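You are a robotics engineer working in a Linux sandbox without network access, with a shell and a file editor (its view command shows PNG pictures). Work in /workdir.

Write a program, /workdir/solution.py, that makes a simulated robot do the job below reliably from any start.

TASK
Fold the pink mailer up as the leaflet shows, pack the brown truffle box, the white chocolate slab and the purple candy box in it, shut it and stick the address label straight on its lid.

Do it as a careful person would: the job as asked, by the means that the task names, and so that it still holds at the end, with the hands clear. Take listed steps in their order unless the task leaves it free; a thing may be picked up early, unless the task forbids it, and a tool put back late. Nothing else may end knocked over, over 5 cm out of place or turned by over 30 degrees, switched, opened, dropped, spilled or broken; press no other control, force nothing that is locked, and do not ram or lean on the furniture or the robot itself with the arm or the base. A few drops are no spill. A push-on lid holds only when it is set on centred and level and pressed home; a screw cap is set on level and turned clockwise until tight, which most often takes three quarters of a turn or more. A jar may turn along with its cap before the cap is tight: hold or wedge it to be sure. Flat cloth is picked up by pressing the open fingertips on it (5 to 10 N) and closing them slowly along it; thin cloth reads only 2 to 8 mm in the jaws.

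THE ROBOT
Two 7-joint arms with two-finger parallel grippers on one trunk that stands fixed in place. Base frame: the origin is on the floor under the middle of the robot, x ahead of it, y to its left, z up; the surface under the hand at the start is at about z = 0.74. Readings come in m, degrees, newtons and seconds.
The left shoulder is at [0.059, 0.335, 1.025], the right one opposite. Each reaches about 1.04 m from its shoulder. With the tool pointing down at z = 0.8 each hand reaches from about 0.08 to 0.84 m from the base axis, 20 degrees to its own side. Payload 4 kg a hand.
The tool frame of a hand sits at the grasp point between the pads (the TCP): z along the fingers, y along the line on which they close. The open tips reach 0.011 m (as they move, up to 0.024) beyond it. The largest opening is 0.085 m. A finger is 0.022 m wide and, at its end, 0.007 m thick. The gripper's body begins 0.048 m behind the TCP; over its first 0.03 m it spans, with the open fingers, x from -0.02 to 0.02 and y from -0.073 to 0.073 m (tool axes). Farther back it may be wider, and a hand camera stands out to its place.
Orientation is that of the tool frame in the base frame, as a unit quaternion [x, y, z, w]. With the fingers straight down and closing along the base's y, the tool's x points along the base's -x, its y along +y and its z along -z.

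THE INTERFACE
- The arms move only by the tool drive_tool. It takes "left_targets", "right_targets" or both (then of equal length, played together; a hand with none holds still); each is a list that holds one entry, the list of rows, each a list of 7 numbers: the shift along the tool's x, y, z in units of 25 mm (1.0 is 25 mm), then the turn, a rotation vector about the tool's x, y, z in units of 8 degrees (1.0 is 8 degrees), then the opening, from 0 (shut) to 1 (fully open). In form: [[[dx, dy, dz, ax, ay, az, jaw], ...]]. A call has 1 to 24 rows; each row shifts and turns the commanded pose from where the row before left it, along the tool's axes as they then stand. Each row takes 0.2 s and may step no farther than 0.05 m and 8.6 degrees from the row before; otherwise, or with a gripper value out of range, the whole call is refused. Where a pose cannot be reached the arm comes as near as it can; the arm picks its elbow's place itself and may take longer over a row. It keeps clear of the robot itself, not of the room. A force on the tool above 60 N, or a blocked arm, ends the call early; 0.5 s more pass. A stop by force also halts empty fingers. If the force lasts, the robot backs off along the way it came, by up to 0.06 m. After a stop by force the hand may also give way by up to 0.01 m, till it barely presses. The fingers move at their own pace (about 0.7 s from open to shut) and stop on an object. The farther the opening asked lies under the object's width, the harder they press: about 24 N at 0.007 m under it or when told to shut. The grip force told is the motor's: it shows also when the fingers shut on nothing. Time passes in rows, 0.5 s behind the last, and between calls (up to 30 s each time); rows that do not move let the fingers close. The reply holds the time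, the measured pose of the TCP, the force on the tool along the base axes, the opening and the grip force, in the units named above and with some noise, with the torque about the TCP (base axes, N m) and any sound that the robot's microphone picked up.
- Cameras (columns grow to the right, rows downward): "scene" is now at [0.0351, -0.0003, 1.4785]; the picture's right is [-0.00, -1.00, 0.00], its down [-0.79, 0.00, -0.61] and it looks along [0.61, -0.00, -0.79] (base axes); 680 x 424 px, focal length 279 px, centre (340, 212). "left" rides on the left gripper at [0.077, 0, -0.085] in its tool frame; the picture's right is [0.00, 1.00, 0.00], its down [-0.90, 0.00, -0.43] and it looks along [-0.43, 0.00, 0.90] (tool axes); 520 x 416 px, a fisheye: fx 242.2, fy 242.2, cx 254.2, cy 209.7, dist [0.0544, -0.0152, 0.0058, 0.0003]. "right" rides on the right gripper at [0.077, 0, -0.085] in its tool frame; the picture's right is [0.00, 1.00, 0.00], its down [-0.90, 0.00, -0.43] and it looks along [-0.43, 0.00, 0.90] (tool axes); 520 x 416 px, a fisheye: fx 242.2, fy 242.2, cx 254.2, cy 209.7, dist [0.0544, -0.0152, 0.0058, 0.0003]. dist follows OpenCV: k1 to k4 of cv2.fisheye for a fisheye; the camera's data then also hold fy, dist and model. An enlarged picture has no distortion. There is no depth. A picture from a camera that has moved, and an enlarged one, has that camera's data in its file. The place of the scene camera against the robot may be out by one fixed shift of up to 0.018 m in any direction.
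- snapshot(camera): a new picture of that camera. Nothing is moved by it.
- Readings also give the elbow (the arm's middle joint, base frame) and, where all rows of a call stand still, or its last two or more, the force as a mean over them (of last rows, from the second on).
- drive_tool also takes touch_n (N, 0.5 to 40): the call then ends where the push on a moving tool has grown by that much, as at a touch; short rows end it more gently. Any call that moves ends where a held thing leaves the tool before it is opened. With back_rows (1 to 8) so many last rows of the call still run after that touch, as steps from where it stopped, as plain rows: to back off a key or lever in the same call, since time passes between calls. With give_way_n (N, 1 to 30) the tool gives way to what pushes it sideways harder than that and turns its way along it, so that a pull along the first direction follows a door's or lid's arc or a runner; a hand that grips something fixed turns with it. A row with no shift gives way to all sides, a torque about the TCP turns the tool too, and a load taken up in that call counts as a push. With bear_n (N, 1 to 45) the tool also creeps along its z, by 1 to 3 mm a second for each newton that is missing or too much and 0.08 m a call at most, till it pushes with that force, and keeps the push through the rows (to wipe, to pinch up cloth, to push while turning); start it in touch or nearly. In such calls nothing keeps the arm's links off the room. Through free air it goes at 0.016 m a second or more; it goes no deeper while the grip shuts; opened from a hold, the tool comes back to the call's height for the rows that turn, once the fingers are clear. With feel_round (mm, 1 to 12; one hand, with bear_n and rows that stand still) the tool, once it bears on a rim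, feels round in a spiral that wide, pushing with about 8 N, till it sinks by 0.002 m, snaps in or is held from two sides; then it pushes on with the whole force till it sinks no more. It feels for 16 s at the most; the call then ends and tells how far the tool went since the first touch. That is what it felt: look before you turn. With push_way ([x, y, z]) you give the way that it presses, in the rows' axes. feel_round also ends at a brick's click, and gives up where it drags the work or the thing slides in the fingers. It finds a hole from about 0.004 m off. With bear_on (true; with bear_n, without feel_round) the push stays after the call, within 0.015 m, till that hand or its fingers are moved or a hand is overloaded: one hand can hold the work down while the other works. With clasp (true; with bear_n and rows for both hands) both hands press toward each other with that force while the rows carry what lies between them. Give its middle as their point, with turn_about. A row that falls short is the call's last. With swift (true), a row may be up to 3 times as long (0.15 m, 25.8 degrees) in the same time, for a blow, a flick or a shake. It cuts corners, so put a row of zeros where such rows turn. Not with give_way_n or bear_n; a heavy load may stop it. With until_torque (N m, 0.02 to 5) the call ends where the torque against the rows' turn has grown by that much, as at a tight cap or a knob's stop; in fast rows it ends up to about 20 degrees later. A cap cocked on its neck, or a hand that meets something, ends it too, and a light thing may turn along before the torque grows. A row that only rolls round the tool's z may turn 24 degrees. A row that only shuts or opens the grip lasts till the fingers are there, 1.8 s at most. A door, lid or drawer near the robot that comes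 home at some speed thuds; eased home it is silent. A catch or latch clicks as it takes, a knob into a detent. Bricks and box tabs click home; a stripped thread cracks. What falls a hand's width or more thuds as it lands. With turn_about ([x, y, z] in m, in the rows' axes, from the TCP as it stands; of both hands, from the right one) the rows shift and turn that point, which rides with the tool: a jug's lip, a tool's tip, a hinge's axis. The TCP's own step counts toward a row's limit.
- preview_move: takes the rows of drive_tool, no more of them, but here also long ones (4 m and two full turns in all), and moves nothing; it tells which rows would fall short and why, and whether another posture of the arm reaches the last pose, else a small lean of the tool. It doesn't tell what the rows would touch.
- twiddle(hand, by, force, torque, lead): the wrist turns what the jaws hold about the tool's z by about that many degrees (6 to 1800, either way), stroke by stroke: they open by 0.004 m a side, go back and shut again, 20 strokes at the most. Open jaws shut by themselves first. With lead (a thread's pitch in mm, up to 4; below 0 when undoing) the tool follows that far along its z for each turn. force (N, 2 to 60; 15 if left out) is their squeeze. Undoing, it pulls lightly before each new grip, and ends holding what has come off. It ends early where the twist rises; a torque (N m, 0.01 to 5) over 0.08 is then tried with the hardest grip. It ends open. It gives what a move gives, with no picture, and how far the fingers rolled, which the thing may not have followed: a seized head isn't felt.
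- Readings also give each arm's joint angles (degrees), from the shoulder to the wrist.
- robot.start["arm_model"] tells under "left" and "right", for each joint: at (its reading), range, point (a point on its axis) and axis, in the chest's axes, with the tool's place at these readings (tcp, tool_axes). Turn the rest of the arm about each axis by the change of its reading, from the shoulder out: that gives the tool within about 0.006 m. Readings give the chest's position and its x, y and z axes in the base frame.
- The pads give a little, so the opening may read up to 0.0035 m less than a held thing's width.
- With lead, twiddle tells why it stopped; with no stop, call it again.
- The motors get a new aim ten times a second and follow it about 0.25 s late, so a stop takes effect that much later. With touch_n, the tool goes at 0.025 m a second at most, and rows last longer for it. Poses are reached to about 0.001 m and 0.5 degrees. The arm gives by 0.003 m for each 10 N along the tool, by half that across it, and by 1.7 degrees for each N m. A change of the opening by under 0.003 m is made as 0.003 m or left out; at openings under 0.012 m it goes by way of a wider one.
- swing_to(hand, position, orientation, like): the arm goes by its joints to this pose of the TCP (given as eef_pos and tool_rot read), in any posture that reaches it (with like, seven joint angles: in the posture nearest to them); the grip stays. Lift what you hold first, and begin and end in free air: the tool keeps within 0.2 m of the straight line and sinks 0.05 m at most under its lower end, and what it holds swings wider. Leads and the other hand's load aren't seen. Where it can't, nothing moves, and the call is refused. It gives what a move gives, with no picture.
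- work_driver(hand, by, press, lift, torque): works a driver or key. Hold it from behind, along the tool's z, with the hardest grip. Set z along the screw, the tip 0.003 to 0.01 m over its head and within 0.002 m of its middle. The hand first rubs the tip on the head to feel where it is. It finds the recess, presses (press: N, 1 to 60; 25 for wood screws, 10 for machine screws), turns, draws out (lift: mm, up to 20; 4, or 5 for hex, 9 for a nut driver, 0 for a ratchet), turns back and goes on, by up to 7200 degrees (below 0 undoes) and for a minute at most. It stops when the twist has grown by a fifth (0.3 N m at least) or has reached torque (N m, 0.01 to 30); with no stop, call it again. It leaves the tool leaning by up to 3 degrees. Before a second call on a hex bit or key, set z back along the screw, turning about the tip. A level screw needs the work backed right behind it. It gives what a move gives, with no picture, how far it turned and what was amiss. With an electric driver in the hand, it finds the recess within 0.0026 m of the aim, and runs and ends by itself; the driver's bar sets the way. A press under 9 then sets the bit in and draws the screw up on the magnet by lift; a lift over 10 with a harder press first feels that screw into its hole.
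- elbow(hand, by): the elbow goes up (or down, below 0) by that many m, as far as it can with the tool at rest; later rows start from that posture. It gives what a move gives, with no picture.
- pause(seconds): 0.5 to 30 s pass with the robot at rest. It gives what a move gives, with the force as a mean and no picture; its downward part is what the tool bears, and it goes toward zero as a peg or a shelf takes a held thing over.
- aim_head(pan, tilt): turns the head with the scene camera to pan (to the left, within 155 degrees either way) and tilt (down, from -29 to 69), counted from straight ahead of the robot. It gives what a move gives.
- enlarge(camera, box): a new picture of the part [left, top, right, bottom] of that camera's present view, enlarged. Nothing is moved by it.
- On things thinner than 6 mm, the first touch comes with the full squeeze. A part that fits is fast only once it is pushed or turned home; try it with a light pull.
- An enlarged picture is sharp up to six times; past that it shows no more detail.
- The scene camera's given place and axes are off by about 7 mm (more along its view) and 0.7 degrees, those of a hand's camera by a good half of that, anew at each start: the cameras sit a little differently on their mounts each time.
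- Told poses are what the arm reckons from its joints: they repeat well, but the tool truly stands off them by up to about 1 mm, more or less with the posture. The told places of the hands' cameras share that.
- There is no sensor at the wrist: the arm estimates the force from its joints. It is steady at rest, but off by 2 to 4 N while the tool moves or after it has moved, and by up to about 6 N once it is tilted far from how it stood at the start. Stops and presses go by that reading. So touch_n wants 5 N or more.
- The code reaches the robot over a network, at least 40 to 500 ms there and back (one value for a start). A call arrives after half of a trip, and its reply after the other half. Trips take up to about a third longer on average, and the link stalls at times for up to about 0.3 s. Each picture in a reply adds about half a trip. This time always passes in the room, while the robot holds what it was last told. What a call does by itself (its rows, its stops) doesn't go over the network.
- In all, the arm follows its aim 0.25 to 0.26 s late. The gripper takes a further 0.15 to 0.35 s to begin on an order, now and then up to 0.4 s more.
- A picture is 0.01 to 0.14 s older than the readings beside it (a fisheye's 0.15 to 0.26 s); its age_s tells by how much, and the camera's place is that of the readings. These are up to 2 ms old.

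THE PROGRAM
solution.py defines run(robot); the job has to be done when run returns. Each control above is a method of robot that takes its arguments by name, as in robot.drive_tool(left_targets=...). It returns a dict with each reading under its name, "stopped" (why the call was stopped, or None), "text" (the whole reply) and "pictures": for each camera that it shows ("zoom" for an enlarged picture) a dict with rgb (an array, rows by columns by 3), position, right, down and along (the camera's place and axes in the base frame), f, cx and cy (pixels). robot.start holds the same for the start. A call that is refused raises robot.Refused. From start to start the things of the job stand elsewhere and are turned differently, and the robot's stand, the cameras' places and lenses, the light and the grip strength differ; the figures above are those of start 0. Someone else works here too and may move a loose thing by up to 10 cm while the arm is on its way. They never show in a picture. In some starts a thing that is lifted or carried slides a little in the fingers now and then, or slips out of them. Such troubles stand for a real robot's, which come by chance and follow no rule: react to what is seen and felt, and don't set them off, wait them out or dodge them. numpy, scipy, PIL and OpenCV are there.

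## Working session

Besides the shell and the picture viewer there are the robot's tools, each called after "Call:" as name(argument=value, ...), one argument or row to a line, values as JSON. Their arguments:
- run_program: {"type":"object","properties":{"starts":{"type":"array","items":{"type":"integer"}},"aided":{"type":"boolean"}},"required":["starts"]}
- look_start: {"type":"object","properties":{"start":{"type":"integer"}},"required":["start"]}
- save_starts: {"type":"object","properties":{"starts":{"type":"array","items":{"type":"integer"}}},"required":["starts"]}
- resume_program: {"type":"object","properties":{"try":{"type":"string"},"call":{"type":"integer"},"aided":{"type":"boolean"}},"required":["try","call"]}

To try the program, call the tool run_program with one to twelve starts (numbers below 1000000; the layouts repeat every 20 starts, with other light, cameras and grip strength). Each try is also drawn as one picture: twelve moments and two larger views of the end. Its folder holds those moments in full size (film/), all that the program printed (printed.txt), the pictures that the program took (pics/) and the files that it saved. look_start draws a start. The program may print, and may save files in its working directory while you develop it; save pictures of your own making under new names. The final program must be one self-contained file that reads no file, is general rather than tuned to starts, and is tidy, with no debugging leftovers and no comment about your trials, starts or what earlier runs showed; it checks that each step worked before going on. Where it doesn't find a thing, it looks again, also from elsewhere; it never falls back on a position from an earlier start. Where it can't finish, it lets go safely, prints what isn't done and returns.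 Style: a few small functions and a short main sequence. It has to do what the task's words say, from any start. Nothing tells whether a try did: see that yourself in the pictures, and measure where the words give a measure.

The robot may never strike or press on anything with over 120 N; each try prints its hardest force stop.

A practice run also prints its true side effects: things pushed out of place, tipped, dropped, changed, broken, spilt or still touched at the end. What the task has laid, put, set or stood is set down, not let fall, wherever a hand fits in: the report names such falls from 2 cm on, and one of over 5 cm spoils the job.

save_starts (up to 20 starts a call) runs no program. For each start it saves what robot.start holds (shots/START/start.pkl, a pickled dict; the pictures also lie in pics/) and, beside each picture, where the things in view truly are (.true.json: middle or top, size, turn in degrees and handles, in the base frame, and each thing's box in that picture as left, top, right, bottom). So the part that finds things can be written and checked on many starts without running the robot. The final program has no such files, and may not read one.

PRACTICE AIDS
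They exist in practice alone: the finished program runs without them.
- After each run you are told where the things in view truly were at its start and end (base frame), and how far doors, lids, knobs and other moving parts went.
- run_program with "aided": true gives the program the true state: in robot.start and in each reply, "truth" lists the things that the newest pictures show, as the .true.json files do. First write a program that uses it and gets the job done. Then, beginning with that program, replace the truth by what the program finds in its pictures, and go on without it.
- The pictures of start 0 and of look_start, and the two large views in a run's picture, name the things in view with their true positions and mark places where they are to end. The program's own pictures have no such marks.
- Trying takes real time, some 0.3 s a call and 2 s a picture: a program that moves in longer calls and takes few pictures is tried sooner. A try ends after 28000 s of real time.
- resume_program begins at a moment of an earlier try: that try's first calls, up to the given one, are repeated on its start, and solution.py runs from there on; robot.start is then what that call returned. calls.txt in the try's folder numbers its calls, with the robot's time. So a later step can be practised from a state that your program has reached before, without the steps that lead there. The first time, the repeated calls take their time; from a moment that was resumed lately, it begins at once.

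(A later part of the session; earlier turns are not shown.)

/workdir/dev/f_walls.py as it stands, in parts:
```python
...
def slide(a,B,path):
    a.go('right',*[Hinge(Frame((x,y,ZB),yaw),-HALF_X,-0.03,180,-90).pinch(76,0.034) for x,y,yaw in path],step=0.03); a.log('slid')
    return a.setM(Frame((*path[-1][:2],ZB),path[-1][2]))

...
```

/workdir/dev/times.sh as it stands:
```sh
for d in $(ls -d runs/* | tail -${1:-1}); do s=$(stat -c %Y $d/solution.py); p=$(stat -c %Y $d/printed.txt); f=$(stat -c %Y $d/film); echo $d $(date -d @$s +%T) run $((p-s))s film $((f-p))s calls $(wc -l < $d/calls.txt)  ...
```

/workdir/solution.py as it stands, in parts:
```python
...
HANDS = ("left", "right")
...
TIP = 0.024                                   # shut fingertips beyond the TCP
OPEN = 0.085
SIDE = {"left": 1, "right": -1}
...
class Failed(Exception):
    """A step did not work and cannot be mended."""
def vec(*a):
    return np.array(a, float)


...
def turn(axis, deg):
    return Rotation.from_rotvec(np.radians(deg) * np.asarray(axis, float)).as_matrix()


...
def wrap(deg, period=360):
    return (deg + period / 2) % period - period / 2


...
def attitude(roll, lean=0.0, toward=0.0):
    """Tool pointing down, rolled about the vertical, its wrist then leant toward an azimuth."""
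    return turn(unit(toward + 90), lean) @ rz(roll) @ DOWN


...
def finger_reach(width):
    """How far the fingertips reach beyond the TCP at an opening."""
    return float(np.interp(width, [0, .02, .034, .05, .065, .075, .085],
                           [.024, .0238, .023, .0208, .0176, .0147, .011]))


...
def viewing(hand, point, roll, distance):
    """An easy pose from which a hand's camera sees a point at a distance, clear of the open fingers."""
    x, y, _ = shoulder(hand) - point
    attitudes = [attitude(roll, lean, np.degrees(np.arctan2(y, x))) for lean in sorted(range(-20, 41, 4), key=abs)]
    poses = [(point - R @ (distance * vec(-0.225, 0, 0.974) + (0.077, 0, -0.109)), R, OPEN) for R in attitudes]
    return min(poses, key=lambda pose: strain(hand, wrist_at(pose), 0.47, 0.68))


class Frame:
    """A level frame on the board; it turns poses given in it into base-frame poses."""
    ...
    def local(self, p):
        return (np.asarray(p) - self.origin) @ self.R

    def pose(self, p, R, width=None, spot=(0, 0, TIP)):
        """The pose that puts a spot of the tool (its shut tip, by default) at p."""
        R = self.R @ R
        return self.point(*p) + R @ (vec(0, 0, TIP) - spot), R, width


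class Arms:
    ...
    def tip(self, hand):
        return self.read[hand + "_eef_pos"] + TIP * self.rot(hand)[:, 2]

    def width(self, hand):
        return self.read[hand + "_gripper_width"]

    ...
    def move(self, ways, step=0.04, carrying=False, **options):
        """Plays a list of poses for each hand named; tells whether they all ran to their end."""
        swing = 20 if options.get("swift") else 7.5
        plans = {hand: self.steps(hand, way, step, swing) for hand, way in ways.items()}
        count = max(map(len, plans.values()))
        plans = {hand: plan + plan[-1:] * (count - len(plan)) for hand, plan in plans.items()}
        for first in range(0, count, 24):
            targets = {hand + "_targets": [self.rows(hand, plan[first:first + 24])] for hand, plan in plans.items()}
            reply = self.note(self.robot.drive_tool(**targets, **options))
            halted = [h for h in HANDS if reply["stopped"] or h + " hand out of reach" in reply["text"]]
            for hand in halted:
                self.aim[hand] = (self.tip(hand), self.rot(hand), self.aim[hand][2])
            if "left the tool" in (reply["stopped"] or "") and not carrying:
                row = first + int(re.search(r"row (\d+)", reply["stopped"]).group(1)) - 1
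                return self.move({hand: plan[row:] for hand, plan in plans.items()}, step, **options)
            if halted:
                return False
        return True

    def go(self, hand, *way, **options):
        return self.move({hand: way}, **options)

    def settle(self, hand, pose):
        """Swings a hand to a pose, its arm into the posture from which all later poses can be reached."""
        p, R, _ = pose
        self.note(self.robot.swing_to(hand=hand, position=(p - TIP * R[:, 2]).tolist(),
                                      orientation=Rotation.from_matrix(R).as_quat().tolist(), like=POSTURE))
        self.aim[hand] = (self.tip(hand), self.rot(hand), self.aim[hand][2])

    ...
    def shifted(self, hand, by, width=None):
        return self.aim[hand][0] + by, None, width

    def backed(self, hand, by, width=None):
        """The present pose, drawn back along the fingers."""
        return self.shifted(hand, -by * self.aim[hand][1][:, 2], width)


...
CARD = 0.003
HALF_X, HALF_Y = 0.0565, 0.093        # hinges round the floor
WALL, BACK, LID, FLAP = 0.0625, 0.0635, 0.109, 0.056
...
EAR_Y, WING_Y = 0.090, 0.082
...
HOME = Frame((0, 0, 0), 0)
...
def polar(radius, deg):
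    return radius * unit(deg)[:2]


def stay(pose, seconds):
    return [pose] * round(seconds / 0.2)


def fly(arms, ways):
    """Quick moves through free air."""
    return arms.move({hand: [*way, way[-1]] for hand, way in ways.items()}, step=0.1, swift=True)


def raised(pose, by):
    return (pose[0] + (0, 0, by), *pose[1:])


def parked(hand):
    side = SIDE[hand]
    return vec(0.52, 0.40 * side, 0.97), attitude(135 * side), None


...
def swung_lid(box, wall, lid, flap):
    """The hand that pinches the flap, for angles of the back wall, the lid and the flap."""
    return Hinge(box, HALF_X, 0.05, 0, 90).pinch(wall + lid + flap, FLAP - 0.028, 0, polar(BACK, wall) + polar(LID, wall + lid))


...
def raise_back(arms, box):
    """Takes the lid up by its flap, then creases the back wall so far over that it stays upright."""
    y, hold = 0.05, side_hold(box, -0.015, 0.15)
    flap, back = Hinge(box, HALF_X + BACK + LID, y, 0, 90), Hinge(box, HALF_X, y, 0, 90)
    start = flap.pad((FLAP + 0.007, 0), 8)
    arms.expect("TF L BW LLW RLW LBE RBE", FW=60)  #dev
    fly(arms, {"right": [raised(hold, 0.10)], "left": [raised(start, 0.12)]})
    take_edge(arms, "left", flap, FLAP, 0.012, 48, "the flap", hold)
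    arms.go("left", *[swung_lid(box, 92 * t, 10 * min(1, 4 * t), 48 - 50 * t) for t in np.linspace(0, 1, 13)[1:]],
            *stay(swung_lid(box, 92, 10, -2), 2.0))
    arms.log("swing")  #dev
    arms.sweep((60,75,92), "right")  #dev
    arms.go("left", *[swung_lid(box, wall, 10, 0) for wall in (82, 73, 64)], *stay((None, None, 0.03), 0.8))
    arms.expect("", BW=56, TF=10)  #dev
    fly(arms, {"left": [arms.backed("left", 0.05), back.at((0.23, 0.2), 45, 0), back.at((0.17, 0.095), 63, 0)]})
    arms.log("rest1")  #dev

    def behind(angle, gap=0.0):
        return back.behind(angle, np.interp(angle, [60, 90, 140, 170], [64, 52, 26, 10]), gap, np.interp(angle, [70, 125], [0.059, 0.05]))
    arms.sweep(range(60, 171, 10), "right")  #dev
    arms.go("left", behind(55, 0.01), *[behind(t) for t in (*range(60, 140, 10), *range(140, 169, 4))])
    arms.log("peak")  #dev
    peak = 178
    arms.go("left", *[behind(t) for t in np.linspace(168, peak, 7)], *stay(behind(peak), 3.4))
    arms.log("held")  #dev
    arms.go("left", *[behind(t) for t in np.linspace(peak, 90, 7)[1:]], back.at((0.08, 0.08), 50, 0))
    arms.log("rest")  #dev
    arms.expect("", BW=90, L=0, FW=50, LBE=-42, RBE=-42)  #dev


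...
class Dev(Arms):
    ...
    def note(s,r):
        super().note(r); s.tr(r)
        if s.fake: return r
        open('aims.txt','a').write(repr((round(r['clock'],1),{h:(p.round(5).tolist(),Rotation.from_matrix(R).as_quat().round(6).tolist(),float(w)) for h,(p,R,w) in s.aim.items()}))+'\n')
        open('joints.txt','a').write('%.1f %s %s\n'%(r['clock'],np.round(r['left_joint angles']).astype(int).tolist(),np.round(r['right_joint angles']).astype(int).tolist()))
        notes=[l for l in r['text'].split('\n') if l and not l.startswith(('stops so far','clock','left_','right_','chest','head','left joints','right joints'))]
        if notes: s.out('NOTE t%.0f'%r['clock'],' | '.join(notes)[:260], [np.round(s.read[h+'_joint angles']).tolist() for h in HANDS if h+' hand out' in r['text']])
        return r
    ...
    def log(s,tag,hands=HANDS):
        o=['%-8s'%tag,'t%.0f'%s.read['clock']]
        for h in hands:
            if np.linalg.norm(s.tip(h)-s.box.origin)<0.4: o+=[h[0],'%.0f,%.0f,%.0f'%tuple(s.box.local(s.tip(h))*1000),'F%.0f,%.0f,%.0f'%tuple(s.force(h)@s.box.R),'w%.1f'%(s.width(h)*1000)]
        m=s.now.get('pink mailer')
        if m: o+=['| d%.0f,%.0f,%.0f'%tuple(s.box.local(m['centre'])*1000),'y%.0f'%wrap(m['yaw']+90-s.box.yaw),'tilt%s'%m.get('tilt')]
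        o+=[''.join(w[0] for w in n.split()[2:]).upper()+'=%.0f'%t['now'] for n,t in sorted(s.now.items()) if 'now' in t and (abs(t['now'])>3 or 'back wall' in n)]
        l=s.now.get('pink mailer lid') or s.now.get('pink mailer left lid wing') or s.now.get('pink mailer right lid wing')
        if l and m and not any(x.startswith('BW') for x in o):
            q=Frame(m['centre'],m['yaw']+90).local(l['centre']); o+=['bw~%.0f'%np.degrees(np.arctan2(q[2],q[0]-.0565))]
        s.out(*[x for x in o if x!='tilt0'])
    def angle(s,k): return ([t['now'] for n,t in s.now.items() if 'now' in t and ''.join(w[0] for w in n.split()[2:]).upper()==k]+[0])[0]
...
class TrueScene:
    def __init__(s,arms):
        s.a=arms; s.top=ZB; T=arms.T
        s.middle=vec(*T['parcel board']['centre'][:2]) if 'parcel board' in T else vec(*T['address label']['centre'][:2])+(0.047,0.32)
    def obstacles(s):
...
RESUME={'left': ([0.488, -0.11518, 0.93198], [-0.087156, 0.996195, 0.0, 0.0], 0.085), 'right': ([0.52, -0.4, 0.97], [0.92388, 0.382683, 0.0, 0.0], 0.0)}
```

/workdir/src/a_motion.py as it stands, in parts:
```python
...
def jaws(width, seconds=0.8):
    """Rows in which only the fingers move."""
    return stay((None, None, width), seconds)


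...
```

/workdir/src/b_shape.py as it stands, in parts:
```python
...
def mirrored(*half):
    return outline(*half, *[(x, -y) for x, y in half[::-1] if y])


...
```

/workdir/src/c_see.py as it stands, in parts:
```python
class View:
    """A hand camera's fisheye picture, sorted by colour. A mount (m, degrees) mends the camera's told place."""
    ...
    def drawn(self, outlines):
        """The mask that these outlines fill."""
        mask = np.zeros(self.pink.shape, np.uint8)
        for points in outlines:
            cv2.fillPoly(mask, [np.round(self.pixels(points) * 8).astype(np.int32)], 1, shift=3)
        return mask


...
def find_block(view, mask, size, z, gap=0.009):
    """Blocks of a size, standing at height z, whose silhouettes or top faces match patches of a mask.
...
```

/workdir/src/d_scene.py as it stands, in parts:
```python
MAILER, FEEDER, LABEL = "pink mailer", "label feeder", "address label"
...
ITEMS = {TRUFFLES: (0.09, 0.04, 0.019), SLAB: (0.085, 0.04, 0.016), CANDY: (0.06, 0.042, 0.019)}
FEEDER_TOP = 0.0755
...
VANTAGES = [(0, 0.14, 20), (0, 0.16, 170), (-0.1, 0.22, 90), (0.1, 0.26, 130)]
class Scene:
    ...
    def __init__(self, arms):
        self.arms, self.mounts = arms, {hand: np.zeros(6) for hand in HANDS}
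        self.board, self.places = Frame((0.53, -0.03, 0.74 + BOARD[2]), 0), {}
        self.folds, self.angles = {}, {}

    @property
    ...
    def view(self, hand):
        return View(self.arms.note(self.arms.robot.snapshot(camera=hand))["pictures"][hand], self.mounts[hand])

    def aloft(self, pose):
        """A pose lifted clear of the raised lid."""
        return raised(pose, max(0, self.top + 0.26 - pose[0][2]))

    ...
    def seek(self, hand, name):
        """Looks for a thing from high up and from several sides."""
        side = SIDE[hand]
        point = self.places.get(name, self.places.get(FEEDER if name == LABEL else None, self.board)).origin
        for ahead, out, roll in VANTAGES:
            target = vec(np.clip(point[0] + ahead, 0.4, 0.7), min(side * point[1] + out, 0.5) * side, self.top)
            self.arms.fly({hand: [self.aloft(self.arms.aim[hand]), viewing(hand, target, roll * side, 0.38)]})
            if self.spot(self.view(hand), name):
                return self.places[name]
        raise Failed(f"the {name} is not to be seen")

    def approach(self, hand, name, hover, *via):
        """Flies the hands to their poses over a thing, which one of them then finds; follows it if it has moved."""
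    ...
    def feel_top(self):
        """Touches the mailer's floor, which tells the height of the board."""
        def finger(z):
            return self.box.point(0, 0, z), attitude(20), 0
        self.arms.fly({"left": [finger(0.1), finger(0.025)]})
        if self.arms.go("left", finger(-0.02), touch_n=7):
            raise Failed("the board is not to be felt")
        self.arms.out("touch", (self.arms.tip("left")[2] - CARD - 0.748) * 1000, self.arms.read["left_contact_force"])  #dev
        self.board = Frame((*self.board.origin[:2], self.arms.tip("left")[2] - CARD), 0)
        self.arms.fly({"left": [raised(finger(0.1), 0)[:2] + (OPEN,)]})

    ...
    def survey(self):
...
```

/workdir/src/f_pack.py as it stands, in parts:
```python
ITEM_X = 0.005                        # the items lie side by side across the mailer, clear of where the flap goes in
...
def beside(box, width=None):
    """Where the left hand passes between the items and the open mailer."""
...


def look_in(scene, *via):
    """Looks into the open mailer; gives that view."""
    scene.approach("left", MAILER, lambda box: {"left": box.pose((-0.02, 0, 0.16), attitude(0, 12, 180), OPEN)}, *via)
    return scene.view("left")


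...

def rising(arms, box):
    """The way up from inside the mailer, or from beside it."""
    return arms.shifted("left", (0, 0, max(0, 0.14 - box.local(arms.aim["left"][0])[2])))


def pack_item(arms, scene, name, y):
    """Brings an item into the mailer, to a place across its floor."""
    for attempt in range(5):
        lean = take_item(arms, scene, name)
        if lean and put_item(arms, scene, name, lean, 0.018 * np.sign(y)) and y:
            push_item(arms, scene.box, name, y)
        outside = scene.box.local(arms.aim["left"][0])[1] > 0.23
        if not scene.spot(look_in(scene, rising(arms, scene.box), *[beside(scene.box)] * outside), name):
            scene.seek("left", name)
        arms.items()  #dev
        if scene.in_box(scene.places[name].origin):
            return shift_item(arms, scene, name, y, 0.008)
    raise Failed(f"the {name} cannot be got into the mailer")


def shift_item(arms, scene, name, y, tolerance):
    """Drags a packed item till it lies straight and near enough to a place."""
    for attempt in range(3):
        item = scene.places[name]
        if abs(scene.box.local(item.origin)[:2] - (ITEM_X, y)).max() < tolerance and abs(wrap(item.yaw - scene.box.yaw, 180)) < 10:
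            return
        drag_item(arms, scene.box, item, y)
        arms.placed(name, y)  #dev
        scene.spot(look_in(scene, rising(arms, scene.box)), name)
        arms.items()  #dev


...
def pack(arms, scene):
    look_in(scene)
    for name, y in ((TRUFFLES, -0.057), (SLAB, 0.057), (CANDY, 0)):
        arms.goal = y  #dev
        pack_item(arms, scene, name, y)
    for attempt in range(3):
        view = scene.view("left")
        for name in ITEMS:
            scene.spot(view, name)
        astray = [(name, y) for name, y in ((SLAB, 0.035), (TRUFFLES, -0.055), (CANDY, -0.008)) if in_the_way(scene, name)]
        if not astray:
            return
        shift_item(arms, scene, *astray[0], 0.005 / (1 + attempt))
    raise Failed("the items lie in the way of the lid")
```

```bash
cd /workdir && python3 - <<'EOF'
p='src/d_scene.py'; s=open(p).read()
s=s.replace('''        self.folds, self.angles = {}, {}
''','''        self.folds, self.angles, self.latest = {}, {}, None
''')
s=s.replace('''        return View(self.arms.note(self.arms.robot.snapshot(camera=hand))["pictures"][hand], self.mounts[hand])
''','''        self.latest = View(self.arms.note(self.arms.robot.snapshot(camera=hand))["pictures"][hand], self.mounts[hand])
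        return self.latest
''')
s=s.replace('''        side = SIDE[hand]
        point = self.places.get(name, self.places.get(FEEDER if name == LABEL else None, self.board)).origin
        for ahead, out, roll in VANTAGES:
            target = vec(np.clip(point[0] + ahead, 0.4, 0.7), min(side * point[1] + out, 0.5) * side, self.top)
            self.arms.fly({hand: [self.aloft(self.arms.aim[hand]), viewing(hand, target, roll * side, 0.38)]})
''','''        side, (x, y, z) = SIDE[hand], self.places.get(name, self.board).origin
        spread, distance = (0.2, 0.22) if name == LABEL else (1, 0.38)
        for ahead, out, roll in VANTAGES:
            target = vec(np.clip(x + spread * ahead, 0.4, 0.7), np.clip(side * y + spread * out, 0, 0.5) * side, z)
            self.arms.fly({hand: [self.aloft(self.arms.aim[hand]), viewing(hand, target, roll * side, distance)]})
''')
s=s.replace('''        self.arms.fly({"left": [raised(finger(0.1), 0)[:2] + (OPEN,)]})''','''        self.arms.fly({"left": [finger(0.15)]})''')
open(p,'w').write(s)
p='src/f_pack.py'; s=open(p).read()
s=s.replace('''def look_in(scene, *via):
    """Looks into the open mailer; gives that view."""
    scene.approach("left", MAILER, lambda box: {"left": box.pose((-0.02, 0, 0.16), attitude(0, 12, 180), OPEN)}, *via)
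    return scene.view("left")
''','''def look_in(arms, scene):
    """Takes the left hand up from where it is and over the open mailer, and looks in."""
    _, y, z = scene.box.local(arms.aim["left"][0])
    via = [arms.shifted("left", (0, 0, max(0, 0.14 - z))), *[beside(scene.box)] * int(y > 0.2)]
    scene.approach("left", MAILER, lambda box: {"left": box.pose((-0.02, 0, 0.16), attitude(0, 12, 180), OPEN)}, *via)
    return scene.latest
''')
s=s.replace('''def rising(arms, box):
    """The way up from inside the mailer, or from beside it."""
    return arms.shifted("left", (0, 0, max(0, 0.14 - box.local(arms.aim["left"][0])[2])))


''','')
s=s.replace('''        outside = scene.box.local(arms.aim["left"][0])[1] > 0.23
        if not scene.spot(look_in(scene, rising(arms, scene.box), *[beside(scene.box)] * outside), name):
''','''        arms.placed(name, y)  #dev
        if not scene.spot(look_in(arms, scene), name):
''')
s=s.replace("look_in(scene, rising(arms, scene.box))","look_in(arms, scene)").replace("    look_in(scene)\n","    look_in(arms, scene)\n")
s=s.replace('''        arms.goal = y  #dev
''','').replace('''        view = scene.view("left")
        for name in ITEMS:
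            scene.spot(view, name)
''','''        for name in ITEMS:
            scene.spot(scene.latest, name)
''')
open(p,'w').write(s)
EOF
cat > src/g_shut.py <<'EOF'


class Lid(Frame):
    """The lid, tilted forward from upright: z runs up it from its hinge, x out of its outer face."""

    def __init__(self, box, tilt):
        super().__init__(box.point(HALF_X + 0.001, 0, BACK + CARD / 2), box.yaw)
        self.R = self.R @ turn((0, 1, 0), -tilt)

    def flap_grip(self, width, back=0.0):
        R = turn((0, 1, 0), -10) @ attitude(-90, 22, -90)
        return self.pose(vec(-0.0035, 0, LID + 0.02) - back * R[:, 2], R, width)

    def wing(self, hand, angle, width=0.0, gap=0.0):
        """The front finger's tip against the outside of a wing that stands at this angle."""
        side = SIDE[hand]
        out, forward = polar(np.interp(angle, [100, 180], [0.04, 0.026]), angle) + polar(CARD / 2 + gap, angle - 90)
        spot = (0.011, side * (width / 2 + np.interp(angle, [80, 100], [0.0065, 0])), finger_reach(width))
        return self.pose((-forward, side * (WING_Y + out), 0.077), attitude(90 * side, 60, 90 * side), width, spot)

    def clamp(self, width=0.0, back=0.0):
        """The left hand round the lid and its folded wing."""
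        R = attitude(90, 60, 90)
        return self.pose(vec(-max(width - CARD, 0.002) / 2, WING_Y - 0.018, 0.068) - back * R[:, 2], R, width)

    def flap(self, angle, lean, radius=0.04, gap=0.0):
        """The right hand's shut tip against the outside of the flap; its wrist leans forward from the lid's plane."""
        up, forward = polar(radius, angle) + polar(CARD / 2 + gap, angle - 90)
        edge = np.interp(angle - lean, [75, 105], [0.011, -0.011])
        return self.pose((-forward, 0.042, LID + up), turn((0, 1, 0), -lean) @ attitude(0, 6, -90), 0, (edge, 0, TIP))

    def top(self, gap):
        """The right hand's shut tip on the lid, near its free edge."""
        return self.point(CARD / 2, -0.005, 0.09) + (0, 0, gap + 0.002), attitude(self.yaw, 8, self.yaw - 90), 0


def take_lid(arms, box):
    """Folds the left wing flat onto the lid and holds both, while the right hand steadies the flap."""
    lid = Lid(box, 0)
    way = [box.pose((-0.02, 0.2, 0.19), attitude(50, 35, 90), 0.05), box.pose((0.06, 0.215, 0.17), attitude(85, 55, 90)),
           box.pose((0.095, 0.175, 0.155), attitude(90, 60, 90))]
    arms.expect("", FW=90, BW=90, L=0, TF=10, **{c + k: 90 for c in "LR" for k in ("OW", "WT", "IW", "FE", "BE")})  #dev
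    arms.fly({"left": way, "right": [lid.flap_grip(0.04, 0.12), lid.flap_grip(0.04, 0.06)]})
    arms.expect("TF")  #dev
    arms.move({"left": [lid.wing("left", 0, 0.05, 0.012)], "right": [lid.flap_grip(0.04), *stay(lid.flap_grip(0), 1.0), raised(lid.flap_grip(0), -0.006)]})
    arms.log("flap")  #dev
    if not arms.holds("right", CARD):
        raise Failed("no hold on the flap")
    arms.expect("TF LLW L")  #dev
    for attempt in range(2):
        arms.go("left", *[lid.wing("left", t, 0.05) for t in range(0, 106, 15)],
                *[lid.wing("left", t, width) for t, width in ((120, 0.042), (132, 0.034), (144, 0.026), (156, 0.018))],
                *stay(lid.clamp(), 1.0), raised(lid.clamp(), -0.006))
        arms.log("clamped")  #dev
        if arms.holds("left", 2 * CARD):
            return arms.go("right", lid.flap_grip(0), *jaws(0.03, 0.6), lid.flap_grip(0.03, 0.055))
        arms.go("left", *jaws(0.05), arms.backed("left", 0.08), way[-1], lid.wing("left", 0, 0.05, 0.012))
    raise Failed("no hold on the lid and its wing")


def crease_flap(arms, box):
    lid = Lid(box, 0)
    arms.expect("LLW L", LLW=180)  #dev
    arms.fly({"right": [lid.flap_grip(0, 0.06), raised(lid.flap(-10, 0, 0.045, 0.004), 0.025)]})
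    arms.expect("LLW L TF")  #dev
    arms.go("right", *[lid.flap(t, np.interp(t, [60, 110], [0, 10]), 0.045)
                       for t in (-10, 10, 25, 40, 55, 70, 85, 100, 110, 110, 110, 110, 85, 60, 35)])
    arms.log("frest")  #dev
    arms.expect("LLW L", TF=55)  #dev


def tuck_wing(arms, box):
    """Turns the right wing in and lowers the lid till the side wall keeps it there."""
    lid = Lid(box, 0)
    arms.fly({"right": [box.pose((0.05, -0.06, 0.26), attitude(-60, 30, -90), 0), box.pose((0.085, -0.175, 0.165), attitude(-90, 60, -90), 0)]})
    arms.expect("LLW L RLW")  #dev
    arms.go("right", lid.wing("right", 0, 0, 0.012), *[lid.wing("right", t) for t in (*range(0, 106, 15), 112)])
    arms.log("r112")  #dev
    arms.expect("LLW L RLW TF")  #dev
    arms.move({"left": [Lid(box, t).clamp() for t in range(0, 49, 6)], "right": [Lid(box, t).wing("right", 101) for t in range(0, 49, 6)]})
    arms.log("lowered")  #dev
    arms.expect("LLW L RLW", L=48, RLW=90, TF=55)  #dev
    arms.go("right", Lid(box, 48).wing("right", 90, 0, 0.015), Lid(box, 48).wing("right", 80, 0, 0.025))


def tuck_flap(arms, box):
    """Bends the flap in and lowers the lid till the flap's edge is behind the front wall."""
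    lid = Lid(box, 48)
    arms.fly({"right": [box.pose((-0.03, -0.11, 0.17), attitude(-50, 30, -90), 0), raised(lid.flap(40, -32), 0.025)]})
    arms.log("at flap")  #dev
    arms.expect("LLW L RLW TF")  #dev
    arms.go("right", *[lid.flap(t, -28, np.interp(t, [70, 120], [0.04, 0.032])) for t in (40, 55, 70, 85, 100, 110, 120)])
    arms.log("f120")  #dev
    steps = ((54, 120, 0.031), (60, 120, 0.029), (65, 117, 0.026), (69, 112, 0.022))
    arms.move({"left": [Lid(box, t).clamp() for t, _, _ in steps], "right": [Lid(box, t).flap(angle, 18 - t, radius) for t, angle, radius in steps]})
    arms.log("in")  #dev


def press_lid(arms, box):
    """Takes the lid over from the left hand and presses it home; tells whether it went all the way."""
    lid = Lid(box, 68)
    arms.go("right", lid.flap(100, -52, 0.016, 0.004), raised(lid.flap(100, -56, 0.016, 0.004), 0.035), lid.top(0.02), lid.top(0.003), lid.top(0))
    arms.log("on top")  #dev
    arms.go("left", *stay(lid.clamp(0.012), 0.6), *[lid.clamp(0.012, back) for back in (0.008, 0.016, 0.024, 0.032, 0.05)],
            box.pose((-0.02, 0.14, 0.12), attitude(60, 50, 100)), box.pose((0, 0.18, 0.16), attitude(50, 25, 100)))
    arms.log("out")  #dev
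    arms.go("right", *[Lid(box, t).top(0) for t in (72, 76, 80, 84, 88, 90)], *stay(Lid(box, 90).top(-0.008), 2.0))
    arms.log("pressed")  #dev
    home = box.local(arms.tip("right"))[2] < HEIGHT + 0.001
    arms.go("right", *[Lid(box, 90).top(gap) for gap in (0.002, 0.03, 0.08)])
    return home


def look_at_lid(scene):
    """Looks at the shut mailer from above, the right hand keeping aside."""
    return scene.approach("left", MAILER, lambda box: {"left": viewing("left", box.point(0, 0, HEIGHT), box.yaw + 10, 0.23), "right": parked("right")})


def shut(arms, scene):
    box = scene.box
    take_lid(arms, box)
    crease_flap(arms, box)
    tuck_wing(arms, box)
    tuck_flap(arms, box)
    if not press_lid(arms, box):
        raise Failed("the lid does not go home")
    scene.folds.update({"lid": (91, 2), "flap": (90, 0), "left wing": (92, 0), "right wing": (92, 0)})
    arms.expect("", L=90, TF=90, LLW=90, RLW=90)  #dev
    look_at_lid(scene)
    arms.log("shut")  #dev
EOF
cat > src/h_label.py <<'EOF'


LABEL_SIZE, LABEL_SPOT = (0.05, 0.07, 0), (0.002, -0.018, HEIGHT)
HOVER, DROOP = 0.045, 0.008           # of the pinch over the lid, and of the label's middle under the pinch


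def label_grip(label, pitch, width, back=0.0, up=0.0):
    """The right hand on the label's near right corner, reaching in from the right."""
    R = attitude(-190, 90 - pitch, -100)
    return label.pose(vec(-0.02, -0.024, up) - back * R[:, 2], R, width)


def take_label(arms, scene):
    """Pinches the end of the label that juts out of the feeder, and draws it up and off."""
    scene.places[LABEL] = Frame(scene.places[FEEDER].origin + (-0.058, 0, FEEDER_TOP), 0)
    label = scene.approach("right", LABEL, lambda label: {"right": viewing("right", label.origin, -180, 0.2)})
    arms.fly({"right": [raised(label_grip(label, 50, 0.02, 0.05), 0.1), label_grip(label, 10, 0.02, 0.05)]})
    arms.ignore(LABEL)  #dev
    arms.go("right", label_grip(label, 10, 0.02, 0.02), label_grip(label, 10, 0.02), *stay(label_grip(label, 10, 0), 1.0))
    arms.label("pinched", label)  #dev
    arms.go("right", *[label_grip(Frame(label.point(-out, 0, up), label.yaw), 10, 0)
                       for out, up in ((0.003, 0.005), (0.01, 0.012), (0.02, 0.025), (0.03, 0.05))], step=0.006)
    arms.label("off", label)  #dev


def label_over_lid(scene, up):
    """Where the left camera's latest view shows the label at a height over the lid, if it does."""
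    view, box = scene.latest, scene.box
    lid = view.drawn([box.point(0, 0, HEIGHT) + mirrored((-0.045, 0.076), (0.05, 0.076)) @ box.R.T]) > 0
    for misfit, label in find_block(view, lid & ~view.pink & ~view.dark, LABEL_SIZE, scene.top + HEIGHT + up, 0.003)[:1]:
        scene.arms.label("seen %.3f" % misfit, Frame(label.origin, box.yaw + wrap(label.yaw - box.yaw, 180)))  #dev
        if misfit < 0.06:
            return Frame(label.origin, box.yaw + wrap(label.yaw - box.yaw, 180))


def fetch_label(arms, scene):
    """Brings the label over the lid; gives the place to aim it at, allowing for how it sits in the fingers."""
    for attempt in range(3):
        take_label(arms, scene)
        scene.spot(scene.view("left"), MAILER)
        goal = Frame(scene.box.point(*LABEL_SPOT), scene.box.yaw)
        arms.expect("L")  #dev
        arms.go("right", label_grip(goal, 10, 0, 0, HOVER + 0.015), *stay(label_grip(goal, 10, 0, 0, HOVER), 0.6), step=0.03)
        arms.label("over", goal)  #dev
        scene.view("left")
        label = label_over_lid(scene, HOVER - DROOP)
        label = goal if arms.fake else label  #dev
        if label:
            return Frame(goal.point(*label.local(goal.origin)[:2], 0), 2 * goal.yaw - label.yaw)
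        arms.fly({"right": [raised(label_grip(goal, 50, None, 0.08), 0.1), parked("right")]})
    raise Failed("the label cannot be got from the feeder")


def stick_label(arms, scene):
    """Lays the label on the lid, holds its free end down while the fingers let go, and rubs it on."""
    aim = fetch_label(arms, scene)
    goal = Frame(scene.box.point(*LABEL_SPOT), scene.box.yaw)

    def finger(x, y, z):
        return goal.pose((x, y, z), attitude(0, 22, 90), 0)
    arms.go("right", label_grip(aim, 28, 0, 0, 0.052), *[label_grip(aim, 28, 0, 0, up) for up in (0.03, 0.018, 0.009)], step=0.006)
    arms.label("laid", goal)  #dev
    arms.go("left", *stay(finger(0, 0.024, 0.06), 0.4), finger(0, 0.024, 0.012), finger(0, 0.024, -0.004))
    arms.label("pressed", goal)  #dev
    arms.go("right", *stay(label_grip(aim, 28, 0.008, 0, 0.012), 0.8),
            raised(label_grip(Frame(aim.point(0, -0.04, 0), aim.yaw), 28, None), 0.012), step=0.004)
    arms.label("left", goal)  #dev
    arms.fly({"right": [goal.pose((-0.02, -0.15, 0.08), attitude(-180, 40, -90)), parked("right")]})
    arms.go("left", finger(0, -0.03, -0.004), *[finger(x, y, z) for x in (-0.015, 0.015) for y, z in
                                                ((-0.03, 0.01), (0.028, 0.01), (0.028, -0.004), (-0.03, -0.004))],
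            finger(0.015, -0.03, 0.04), step=0.015)
    arms.label("wiped", goal)  #dev
    box = look_at_lid(scene)
    label = label_over_lid(scene, -0.002)
    arms.log("end")  #dev
    if not label or abs(label.yaw - box.yaw) > 8 or (abs(box.local(label.origin)[:2]) > (0.025, 0.042)).any():
        raise Failed("the label is not seen straight on the lid")
EOF
cat > src/i_main.py <<'EOF'


def stand_clear(arms, scene):
    """Sets down what a hand still carries, lets go, and takes both hands up and aside."""
    for hand in HANDS:
        if arms.read[hand + "_gripper_force"] > 5 and arms.width(hand) > 0.025:
            arms.go(hand, arms.shifted(hand, (0, 0, -0.3)), touch_n=6, carrying=True)
        if scene.aloft(arms.aim[hand])[0][2] > arms.aim[hand][0][2] + 0.06:
            arms.go(hand, *jaws(min(OPEN, arms.width(hand) + 0.014)), arms.backed(hand, 0.06))
        arms.fly({hand: [scene.aloft(arms.aim[hand]), scene.aloft(parked(hand))]})


def run(robot):
    arms = Arms(robot)
    scene = Scene(arms)
    steps = [("fold the mailer", fold_box), ("pack it", pack), ("shut it", shut), ("stick the label on", stick_label)]
    try:
        scene.survey()
        while steps:
            steps[0][1](arms, scene)
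            steps.pop(0)
    except (Failed, robot.Refused) as trouble:
        print(f"Stopped: {trouble}. Not done: {', '.join(what for what, _ in steps)}.")
    stand_clear(arms, scene)
EOF
cat > dev/dbg.py <<'EOF'

# ---------------- development helpers (truth) ----------------
import pickle, time, traceback
ZB=0.748; RESUME=None; FALLBACK=True
_Arms,_Scene=Arms,Scene
def _proj(c,P):
    d=np.asarray(P,float)-c['position']; z=d@c['along']
    return np.stack([c['cx']+c['f']*(d@c['right'])/z,c['cy']+c['f']*(d@c['down'])/z],-1)
def _key(n): return ''.join(w[0] for w in n.split()[2:]).upper()
class Arms(_Arms):
    def __init__(s,robot):
        s.T={}; s.now={}; s.fake=type(robot).__name__=='Fake'; s.ang={}; s.scene=None; s.calls=0; s.tr(robot.start); super().__init__(robot)
        if RESUME and not s.fake:
            for h,(p,q,w) in RESUME['aim'].items(): s.aim[h]=(vec(*p),Rotation.from_quat(q).as_matrix(),w)
    @property
    def box(s): return s.scene.places.get(MAILER,HOME)
    def force(s,h): return vec(*s.read[h+'_contact_force'])
    def holds(s,h,t): return s.fake or super().holds(h,t)
    def move(s,ways,step=0.04,carrying=False,**o):
        r=super().move(ways,step,carrying,**o)
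        if s.fake and o.get('touch_n')==7: s.read['left_eef_pos']=s.robot.lift(ZB+CARD-s.tip('left')[2]); s.aim['left']=(s.tip('left'),*s.aim['left'][1:]); return False
        return r
    def note(s,r):
        super().note(r); s.tr(r); s.calls+=1
        if s.fake: return r
        st=dict(clock=round(r['clock'],1),aim={h:(p.round(5).tolist(),Rotation.from_matrix(R).as_quat().round(6).tolist(),float(w)) for h,(p,R,w) in s.aim.items()})
        if s.scene: st.update(places={n:(f.origin.round(5).tolist(),float(f.yaw)) for n,f in s.scene.places.items()},board=s.scene.board.origin.tolist(),folds=dict(s.scene.folds),mounts={h:m.tolist() for h,m in s.scene.mounts.items()})
        open('aims.txt','a').write(repr(st)+'\n')
        open('joints.txt','a').write('%.1f %s %s\n'%(r['clock'],np.round(r['left_joint angles']).astype(int).tolist(),np.round(r['right_joint angles']).astype(int).tolist()))
        notes=[l for l in r['text'].split('\n') if l and not l.startswith(('stops so far','clock','left_','right_','chest','head','left joints','right joints'))]
        if notes and not r.get('pictures'): s.out('NOTE t%.0f'%r['clock'],' | '.join(notes)[:200].replace('; the commanded pose is now the measured one',''), *[np.round(s.read[h+'_joint angles']).tolist() for h in HANDS if h+' hand out' in r['text']])
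        return r
    def out(s,*a):
        a=[np.round(x,1) if isinstance(x,np.ndarray) else round(x,2) if isinstance(x,float) else x for x in a]
        if s.fake: print(*a)
        else: print(*a,file=open('log.txt','a'))
    def tr(s,r):
        s.now={t['name']:t for t in r.get('truth',[])}; s.T.update(s.now)
    def tbox(s): m=s.T[MAILER]; return Frame((*m['centre'][:2],ZB),s.box.yaw+wrap(m['yaw']+90-s.box.yaw))
    def see(s,at=(0.03,0,0.05),r=0.2):
        if s.fake: return
        P=s.box.point(*at); c=s.robot.start['pictures']['scene'] if 'scene' in s.robot.start.get('pictures',{}) else s.robot.snapshot(camera='scene')['pictures']['scene']
        u=_proj(c,P); k=r*c['f']/((P-c['position'])@c['along'])
        s.tr(s.robot.enlarge(camera='scene',box=[int(u[0]-k),int(u[1]-k*.7),int(u[0]+k),int(u[1]+k*.7)]))
    def ignore(s,n):
        if s.fake: s.robot.off.add(n)
    def placed(s,n,y):
        if s.fake: s.scene.places[n]=Frame(s.box.point(ITEM_X,y,CARD),s.box.yaw)
    def items(s):
        if s.fake or MAILER not in s.T: return
        F=s.tbox(); s.out('items',[(n.split()[1],*np.round(F.local(s.T[n]['centre'])*1000).astype(int).tolist(),round(wrap(s.T[n]['yaw']-F.yaw,180)),s.T[n].get('tilt')) for n in ITEMS if n in s.T])
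    def label(s,tag,F):
        if s.fake or LABEL not in s.T: return
        t=s.T[LABEL]; s.out('  label',tag,'t%.0f'%s.read['clock'],F.local(t['centre'])*1000,'yaw',float(wrap(t['yaw']+90-F.yaw)),'tilt',t.get('tilt'),LABEL in s.now,'R',F.local(s.tip('right'))*1000,np.round(s.force('right')),'w%.1f'%(s.width('right')*1000),'L',np.round(s.force('left')))
    def log(s,tag,hands=HANDS):
        o=['%-8s'%tag,'t%.0f'%s.read['clock']]
        for h in hands:
            if np.linalg.norm(s.tip(h)-s.box.origin)<0.3: o+=[h[0],'%.0f,%.0f,%.0f'%tuple(s.box.local(s.tip(h))*1000),'F%.0f,%.0f,%.0f'%tuple(s.force(h)@s.box.R),'w%.1f'%(s.width(h)*1000)]
        m=s.now.get(MAILER)
        if m: o+=['| d%.0f,%.0f,%.0f'%tuple(s.box.local(m['centre'])*1000),'y%.0f'%wrap(m['yaw']+90-s.box.yaw),'tilt%s'%m.get('tilt')]
        o+=[_key(n)+'=%.0f'%t['now'] for n,t in sorted(s.now.items()) if 'now' in t and (abs(t['now'])>3 or 'back wall' in n)]
        s.out(*[x for x in o if x!='tilt0'])
    def expect(s,skip='',**ang):
        s.ang={**s.ang,**ang}; s.skip=skip
        if s.fake: s.robot.expect(s.box,s.ang,skip.split())
    def expect_none(s,places,shape):
        s.out('way',[(*np.round(p.origin[:2],3).tolist(),round(p.yaw)) for p in places[::max(1,len(places)-1)]])
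        if s.fake: s.robot.pan={}; s.robot.slide(places,shape)
    def sweep(s,angles,hand):
        if s.fake:
            for b in angles: s.expect('TF L BW' if b>200 else '',BW=b,L=0); s.robot.check('sweep%d'%b,[hand])
            s.expect('TF L BW LLW RLW LBE RBE')
_find_board,_label_over_lid=find_board,label_over_lid
class _NoView:
    def remount(s,m): pass
class Scene(_Scene):
    def __init__(s,arms):
        global find_board,label_over_lid
        super().__init__(arms); arms.scene=s; s.n=0; s.share=0
        if arms.fake:
            find_board=lambda v,z: Frame((*arms.T['parcel board']['centre'][:2],z),0)
            label_over_lid=lambda sc,up: Frame(sc.box.point(*LABEL_SPOT),sc.box.yaw)
        elif RESUME and 'places' in RESUME:
            s.places={n:Frame(*f) for n,f in RESUME['places'].items()}; s.board=Frame(RESUME['board'],0); s.folds=RESUME['folds']; s.mounts={h:vec(*m) for h,m in RESUME['mounts'].items()}
    def view(s,hand):
        a=s.arms
        if a.fake: a.robot.snapshot(camera=hand); s.latest=_NoView(); return s.latest
        v=super().view(hand); s.n+=1; v.tag='%02d%s'%(s.n,hand[0])
        pickle.dump(dict(pic=v.pic,T=dict(a.T),now=a.now,hand=hand,folds=dict(s.folds),mount=s.mounts[hand].copy(),board=s.board.origin,clock=a.read['clock'],
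                         where=[f.name for f in traceback.extract_stack()[-7:-1]],places={n:(f.origin,f.yaw) for n,f in s.places.items()},read={k:x for k,x in a.read.items() if k not in('pictures','truth')}),open(f'view_{v.tag}.pkl','wb'))
        return v
    def truth(s,name):
        t=s.arms.T.get(name)
        if not t: return None
        z=s.top if name in(MAILER,FEEDER) else t['centre'][2]-t['size'][2]/2; yaw=t['yaw']+90*(name not in ITEMS)
        last=s.places[name].yaw if name in s.places else 90*(name==MAILER)
        return Frame((*t['centre'][:2],z),last+wrap(yaw-last,360 if name==MAILER else 180))
    def calibrate(s,hand,views):
        if s.arms.fake: return True
        ok=super().calibrate(hand,views); t=s.truth(MAILER)
        if t: s.arms.out('  calibrated',t.local(s.box.origin)*1000,float(s.box.yaw-t.yaw))
        return ok
    def spot(s,view,name):
        a=s.arms
        if a.fake:
            if name not in s.places or name==LABEL: s.places[name]=s.truth(name)
            s.angles={k:v[0] for k,v in s.folds.items()}; return True
        before=s.places.get(name); t0=time.process_time(); ok=super().spot(view,name); t=s.truth(name); o=['  see',view.tag,name.split()[1],'%.2f'%s.share if name==MAILER else '%.3f'%s.share,'%.1fs'%(time.process_time()-t0)]
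        if not ok: o+=['MISSED']
        if t:
            e=lambda f:'%.1f,%.1f,%.1f'%(*t.local(f.origin)[:2]*1000,wrap(f.yaw-t.yaw,180))
            if ok: o+=['err',e(s.places[name])]
            if before: o+=['was',e(before)]
            if ok and name==MAILER: o+=['%s=%.0f'%(k,v) for k,v in s.angles.items() if k in('front','back','lid') and s.folds[k][1]>1]
            if name not in a.now: o+=['(stale)']
            if FALLBACK and ok and name in a.now and name!=FEEDER and np.linalg.norm(t.local(s.places[name].origin)[:2])>.007 and s.mounts['right'].any(): s.places[name]=t; o+=['FELL BACK']
        a.out(*o); return ok
EOF
cat > mk.sh <<'EOF'
#!/bin/bash
# dev build: sources + truth logging (+ extra files); "./mk.sh final" strips all of it
cd /workdir
if [ "$1" = final ]; then cat src/[a-i]_*.py | grep -v '#dev$' > solution.py; else cat src/[a-i]_*.py dev/dbg.py "$@" > solution.py; fi
python3 -c "import ast;ast.parse(open('solution.py').read())"
EOF
cat > dev/aim.py <<'EOF'
import sys,glob
# python3 dev/aim.py <run> <call>  -> appends the program's state at that call to solution.py
d=sorted(glob.glob('runs/'+sys.argv[1]+'*'))[-1]
t=[float(l.split()[1]) for l in open(d+'/calls.txt') if l.split()[0]==sys.argv[2]][0]
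A=[eval(l.replace('np.float64','')) for l in open(d+'/aims.txt')]
i=max(i for i,x in enumerate(A) if x['clock']<=t+0.06); st=dict(A[min(i+1,len(A)-1)],aim=A[i]['aim'])
open('solution.py','a').write('\nRESUME=%r\n'%st); print(t,A[i]['clock'])
EOF
python3 - <<'EOF'
p='/workdir/dev/fake.py'; s=open(p).read()
s=s.replace("""h+'_gripper_width':max(s.w[h],.0095 if 'take_side' in s.where() else .04 if '_item' in s.where() else .003),""","""h+'_gripper_width':s.w[h],h+'_gripper_force':0,""")
s=s.replace("('move','go','fly','grip','note','<listcomp>','run','<dictcomp>','<lambda>','expect_none','sweep','fold_box')","('move','go','fly','note','<listcomp>','run','<dictcomp>','<lambda>','expect_none','sweep','approach','park')")
s=s.replace("    def pause(s,seconds)","    def lift(s,by): s.p['left']=s.p['left']+(0,0,by); return s.p['left'].copy()\n    def pause(s,seconds)")
open(p,'w').write(s)
EOF
./mk.sh && python3 dev/fake.py 0 -v 2>&1 | tail -60 | cut -c1-200
```

```text
130 329 shut:1243/take_lid:1178 {'right': [-20, 27, -53, 95, 8, 50, 62]}
131 331 shut:1244/crease_flap:1186 {'right': [4, 48, -61, 60, 37, 86, 127]}
132 335 shut:1244/crease_flap:1188 {'right': [1, 46, -62, 73, 36, 78, 121]}
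frest    t335 l 57,64,127 F0,0,20 w0.0 r 44,42,212 F0,0,20 w0.0 | d45,0,1 y0 BW=-0
133 337 shut:1245/tuck_wing:1197 {'right': [-53, 67, -64, 86, -3, 61, 100]}
134 340 shut:1245/tuck_wing:1199 {'right': [-51, 67, -65, 106, -5, 39, 100]}
r112     t340 l 57,64,127 F0,0,20 w0.0 r 22,-75,132 F0,0,20 w0.0 | d45,0,1 y0 BW=-0
135 343 shut:1245/tuck_wing:1202 {'left': [-32, 77, -60, 133, 24, -33, 115], 'right': [-66, 89, -64, 133, 23, -3, 136]}
lowered  t343 l 6,64,110 F0,0,20 w0.0 r -19,-81,81 F0,0,20 w0.0 | d45,0,1 y0 BW=-0
136 344 shut:1245/tuck_wing:1205 {'right': [-73, 88, -67, 129, 23, 8, 135]}
137 347 shut:1246/tuck_flap:1211 {'right': [7, 26, -52, 108, 42, 47, 100]}
at flap  t347 l 6,64,110 F0,0,20 w0.0 r -53,42,169 F0,0,20 w0.0 | d45,0,1 y0 BW=-0
138 349 shut:1246/tuck_flap:1214 {'right': [17, 30, -40, 116, 59, 36, 82]}
f120     t349 l 6,64,110 F0,0,20 w0.0 r -42,42,103 F0,0,20 w0.0 | d45,0,1 y0 BW=-0
139 350 shut:1246/tuck_flap:1217 {'left': [-28, 89, -49, 136, 40, -53, 134], 'right': [19, 33, -38, 118, 62, 34, 79]}
in       t350 l -6,64,88 F0,0,20 w0.0 r -56,42,79 F0,0,20 w0.0 | d45,0,1 y0 BW=-0
140 352 shut:1247/press_lid:1224 {'right': [-6, 42, -55, 102, 36, 51, 118]}
on top   t352 l -6,64,88 F0,0,20 w0.0 r -25,-5,102 F0,0,20 w0.0 | d45,0,1 y0 BW=-0
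141 356 shut:1247/press_lid:1226 {'left': [-30, 37, -63, 108, 19, 40, 93]}
out      t356 l 0,180,160 F0,0,20 w12.0 r -25,-5,102 F0,0,20 w0.0 | d45,0,1 y0 BW=-0
142 360 shut:1247/press_lid:1229 {'right': [-4, 44, -51, 106, 40, 45, 114]}
pressed  t360 l 0,180,160 F0,0,20 w12.0 r -32,-5,60 F0,0,20 w0.0 | d45,0,1 y0 BW=-0
143 362 shut:1247/press_lid:1232 {'right': [-8, 38, -59, 99, 31, 57, 120]}
144 364 shut:1251/look_at_lid:1238 {'left': [21, 51, -51, 60, 38, 84, 106], 'right': [-24, 26, -24, 85, 11, 71, 44]}
shut     t364 l 25,4,182 F0,0,20 w12.0 | d45,0,1 y0 BW=-0
145 366 fetch_label:1291/take_label:1268 {'right': [-16, 29, -13, 90, 7, 61, 1]}
146 369 fetch_label:1291/take_label:1269 {'right': [-59, 80, -27, 61, -34, 94, 45]}
147 371 fetch_label:1291/take_label:1271 {'right': [-57, 79, -28, 69, -35, 87, 48]}
148 374 fetch_label:1291/take_label:1273 {'right': [-61, 72, -29, 77, -35, 87, 48]}
149 378 stick_label:1308/fetch_label:1295 {'right': [-50, 75, -46, 121, -61, 36, 77]}
150 381 stick_label:1313 {'right': [-44, 63, -46, 124, -66, 24, 72]}
151 383 stick_label:1315 {'left': [2, 55, -57, 94, 43, 40, 111]}
152 387 stick_label:1317 {'right': [-46, 60, -40, 122, -58, 32, 66]}
153 389 stick_label:1320 {'right': [-22, 25, -20, 86, 9, 71, 46]}
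154 394 stick_label:1321 {'left': [3, 57, -57, 90, 42, 42, 113]}
155 396 stick_label:1321 {'left': [8, 55, -58, 82, 40, 49, 112]}
156 398 stick_label:1325/look_at_lid:1238 {'left': [22, 51, -50, 60, 37, 83, 106], 'right': [-22, 25, -20, 86, 9, 71, 46]}
end      t398 l 25,4,182 F0,0,20 w0.0 | d45,0,1 y0 BW=-0
157 400 stand_clear:1338 {'left': [24, 48, -51, 52, 36, 92, 109]}
158 402 stand_clear:1339 {'left': [-26, 25, -27, 80, 11, 78, 44]}
159 404 stand_clear:1339 {'right': [-22, 24, -21, 81, 8, 77, 46]}
time [403]
raise_front:743/take_edge:683 | hands cam/cam -12 ALL
raise_front:743/take_edge:683 | hands cam/palm -11 ALL
raise_front:743/take_edge:683 | hands link/link 2 ALL
raise_front:743/take_edge:683 | hands link/knuckle 5 ALL
take_edge:684/lift_edge:659 | left low 1 ALL
fold_side:957/fold_ears:866 | left link-LLW 2 ALL
fold_side:960/straighten_back:900 | left link-LLW -7 ALL
pack_item:1081/take_item:1027 | left j7 margin 4 ALL
shift_item:1099/drag_item:1075 | left link-LWT -0 ALL
shift_item:1099/drag_item:1075 | left link-LIW -0 ALL
shut:1247/press_lid:1226 | left knuckle-LOW 0 ALL
shut:1247/press_lid:1226 | left knuckle-LWT 0 ALL
shut:1247/press_lid:1226 | left j4 margin 3 ALL
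fetch_label:1291/take_label:1271 | right tip-label feeder 8 ALL
stick_label:1317 | right tip-RLW 1 ALL
stick_label:1317 | right tip-RWT 2 ALL
stick_label:1317 | right tip-RIW 2 ALL
stick_label:1317 | right tip-ROW 2 ALL
```

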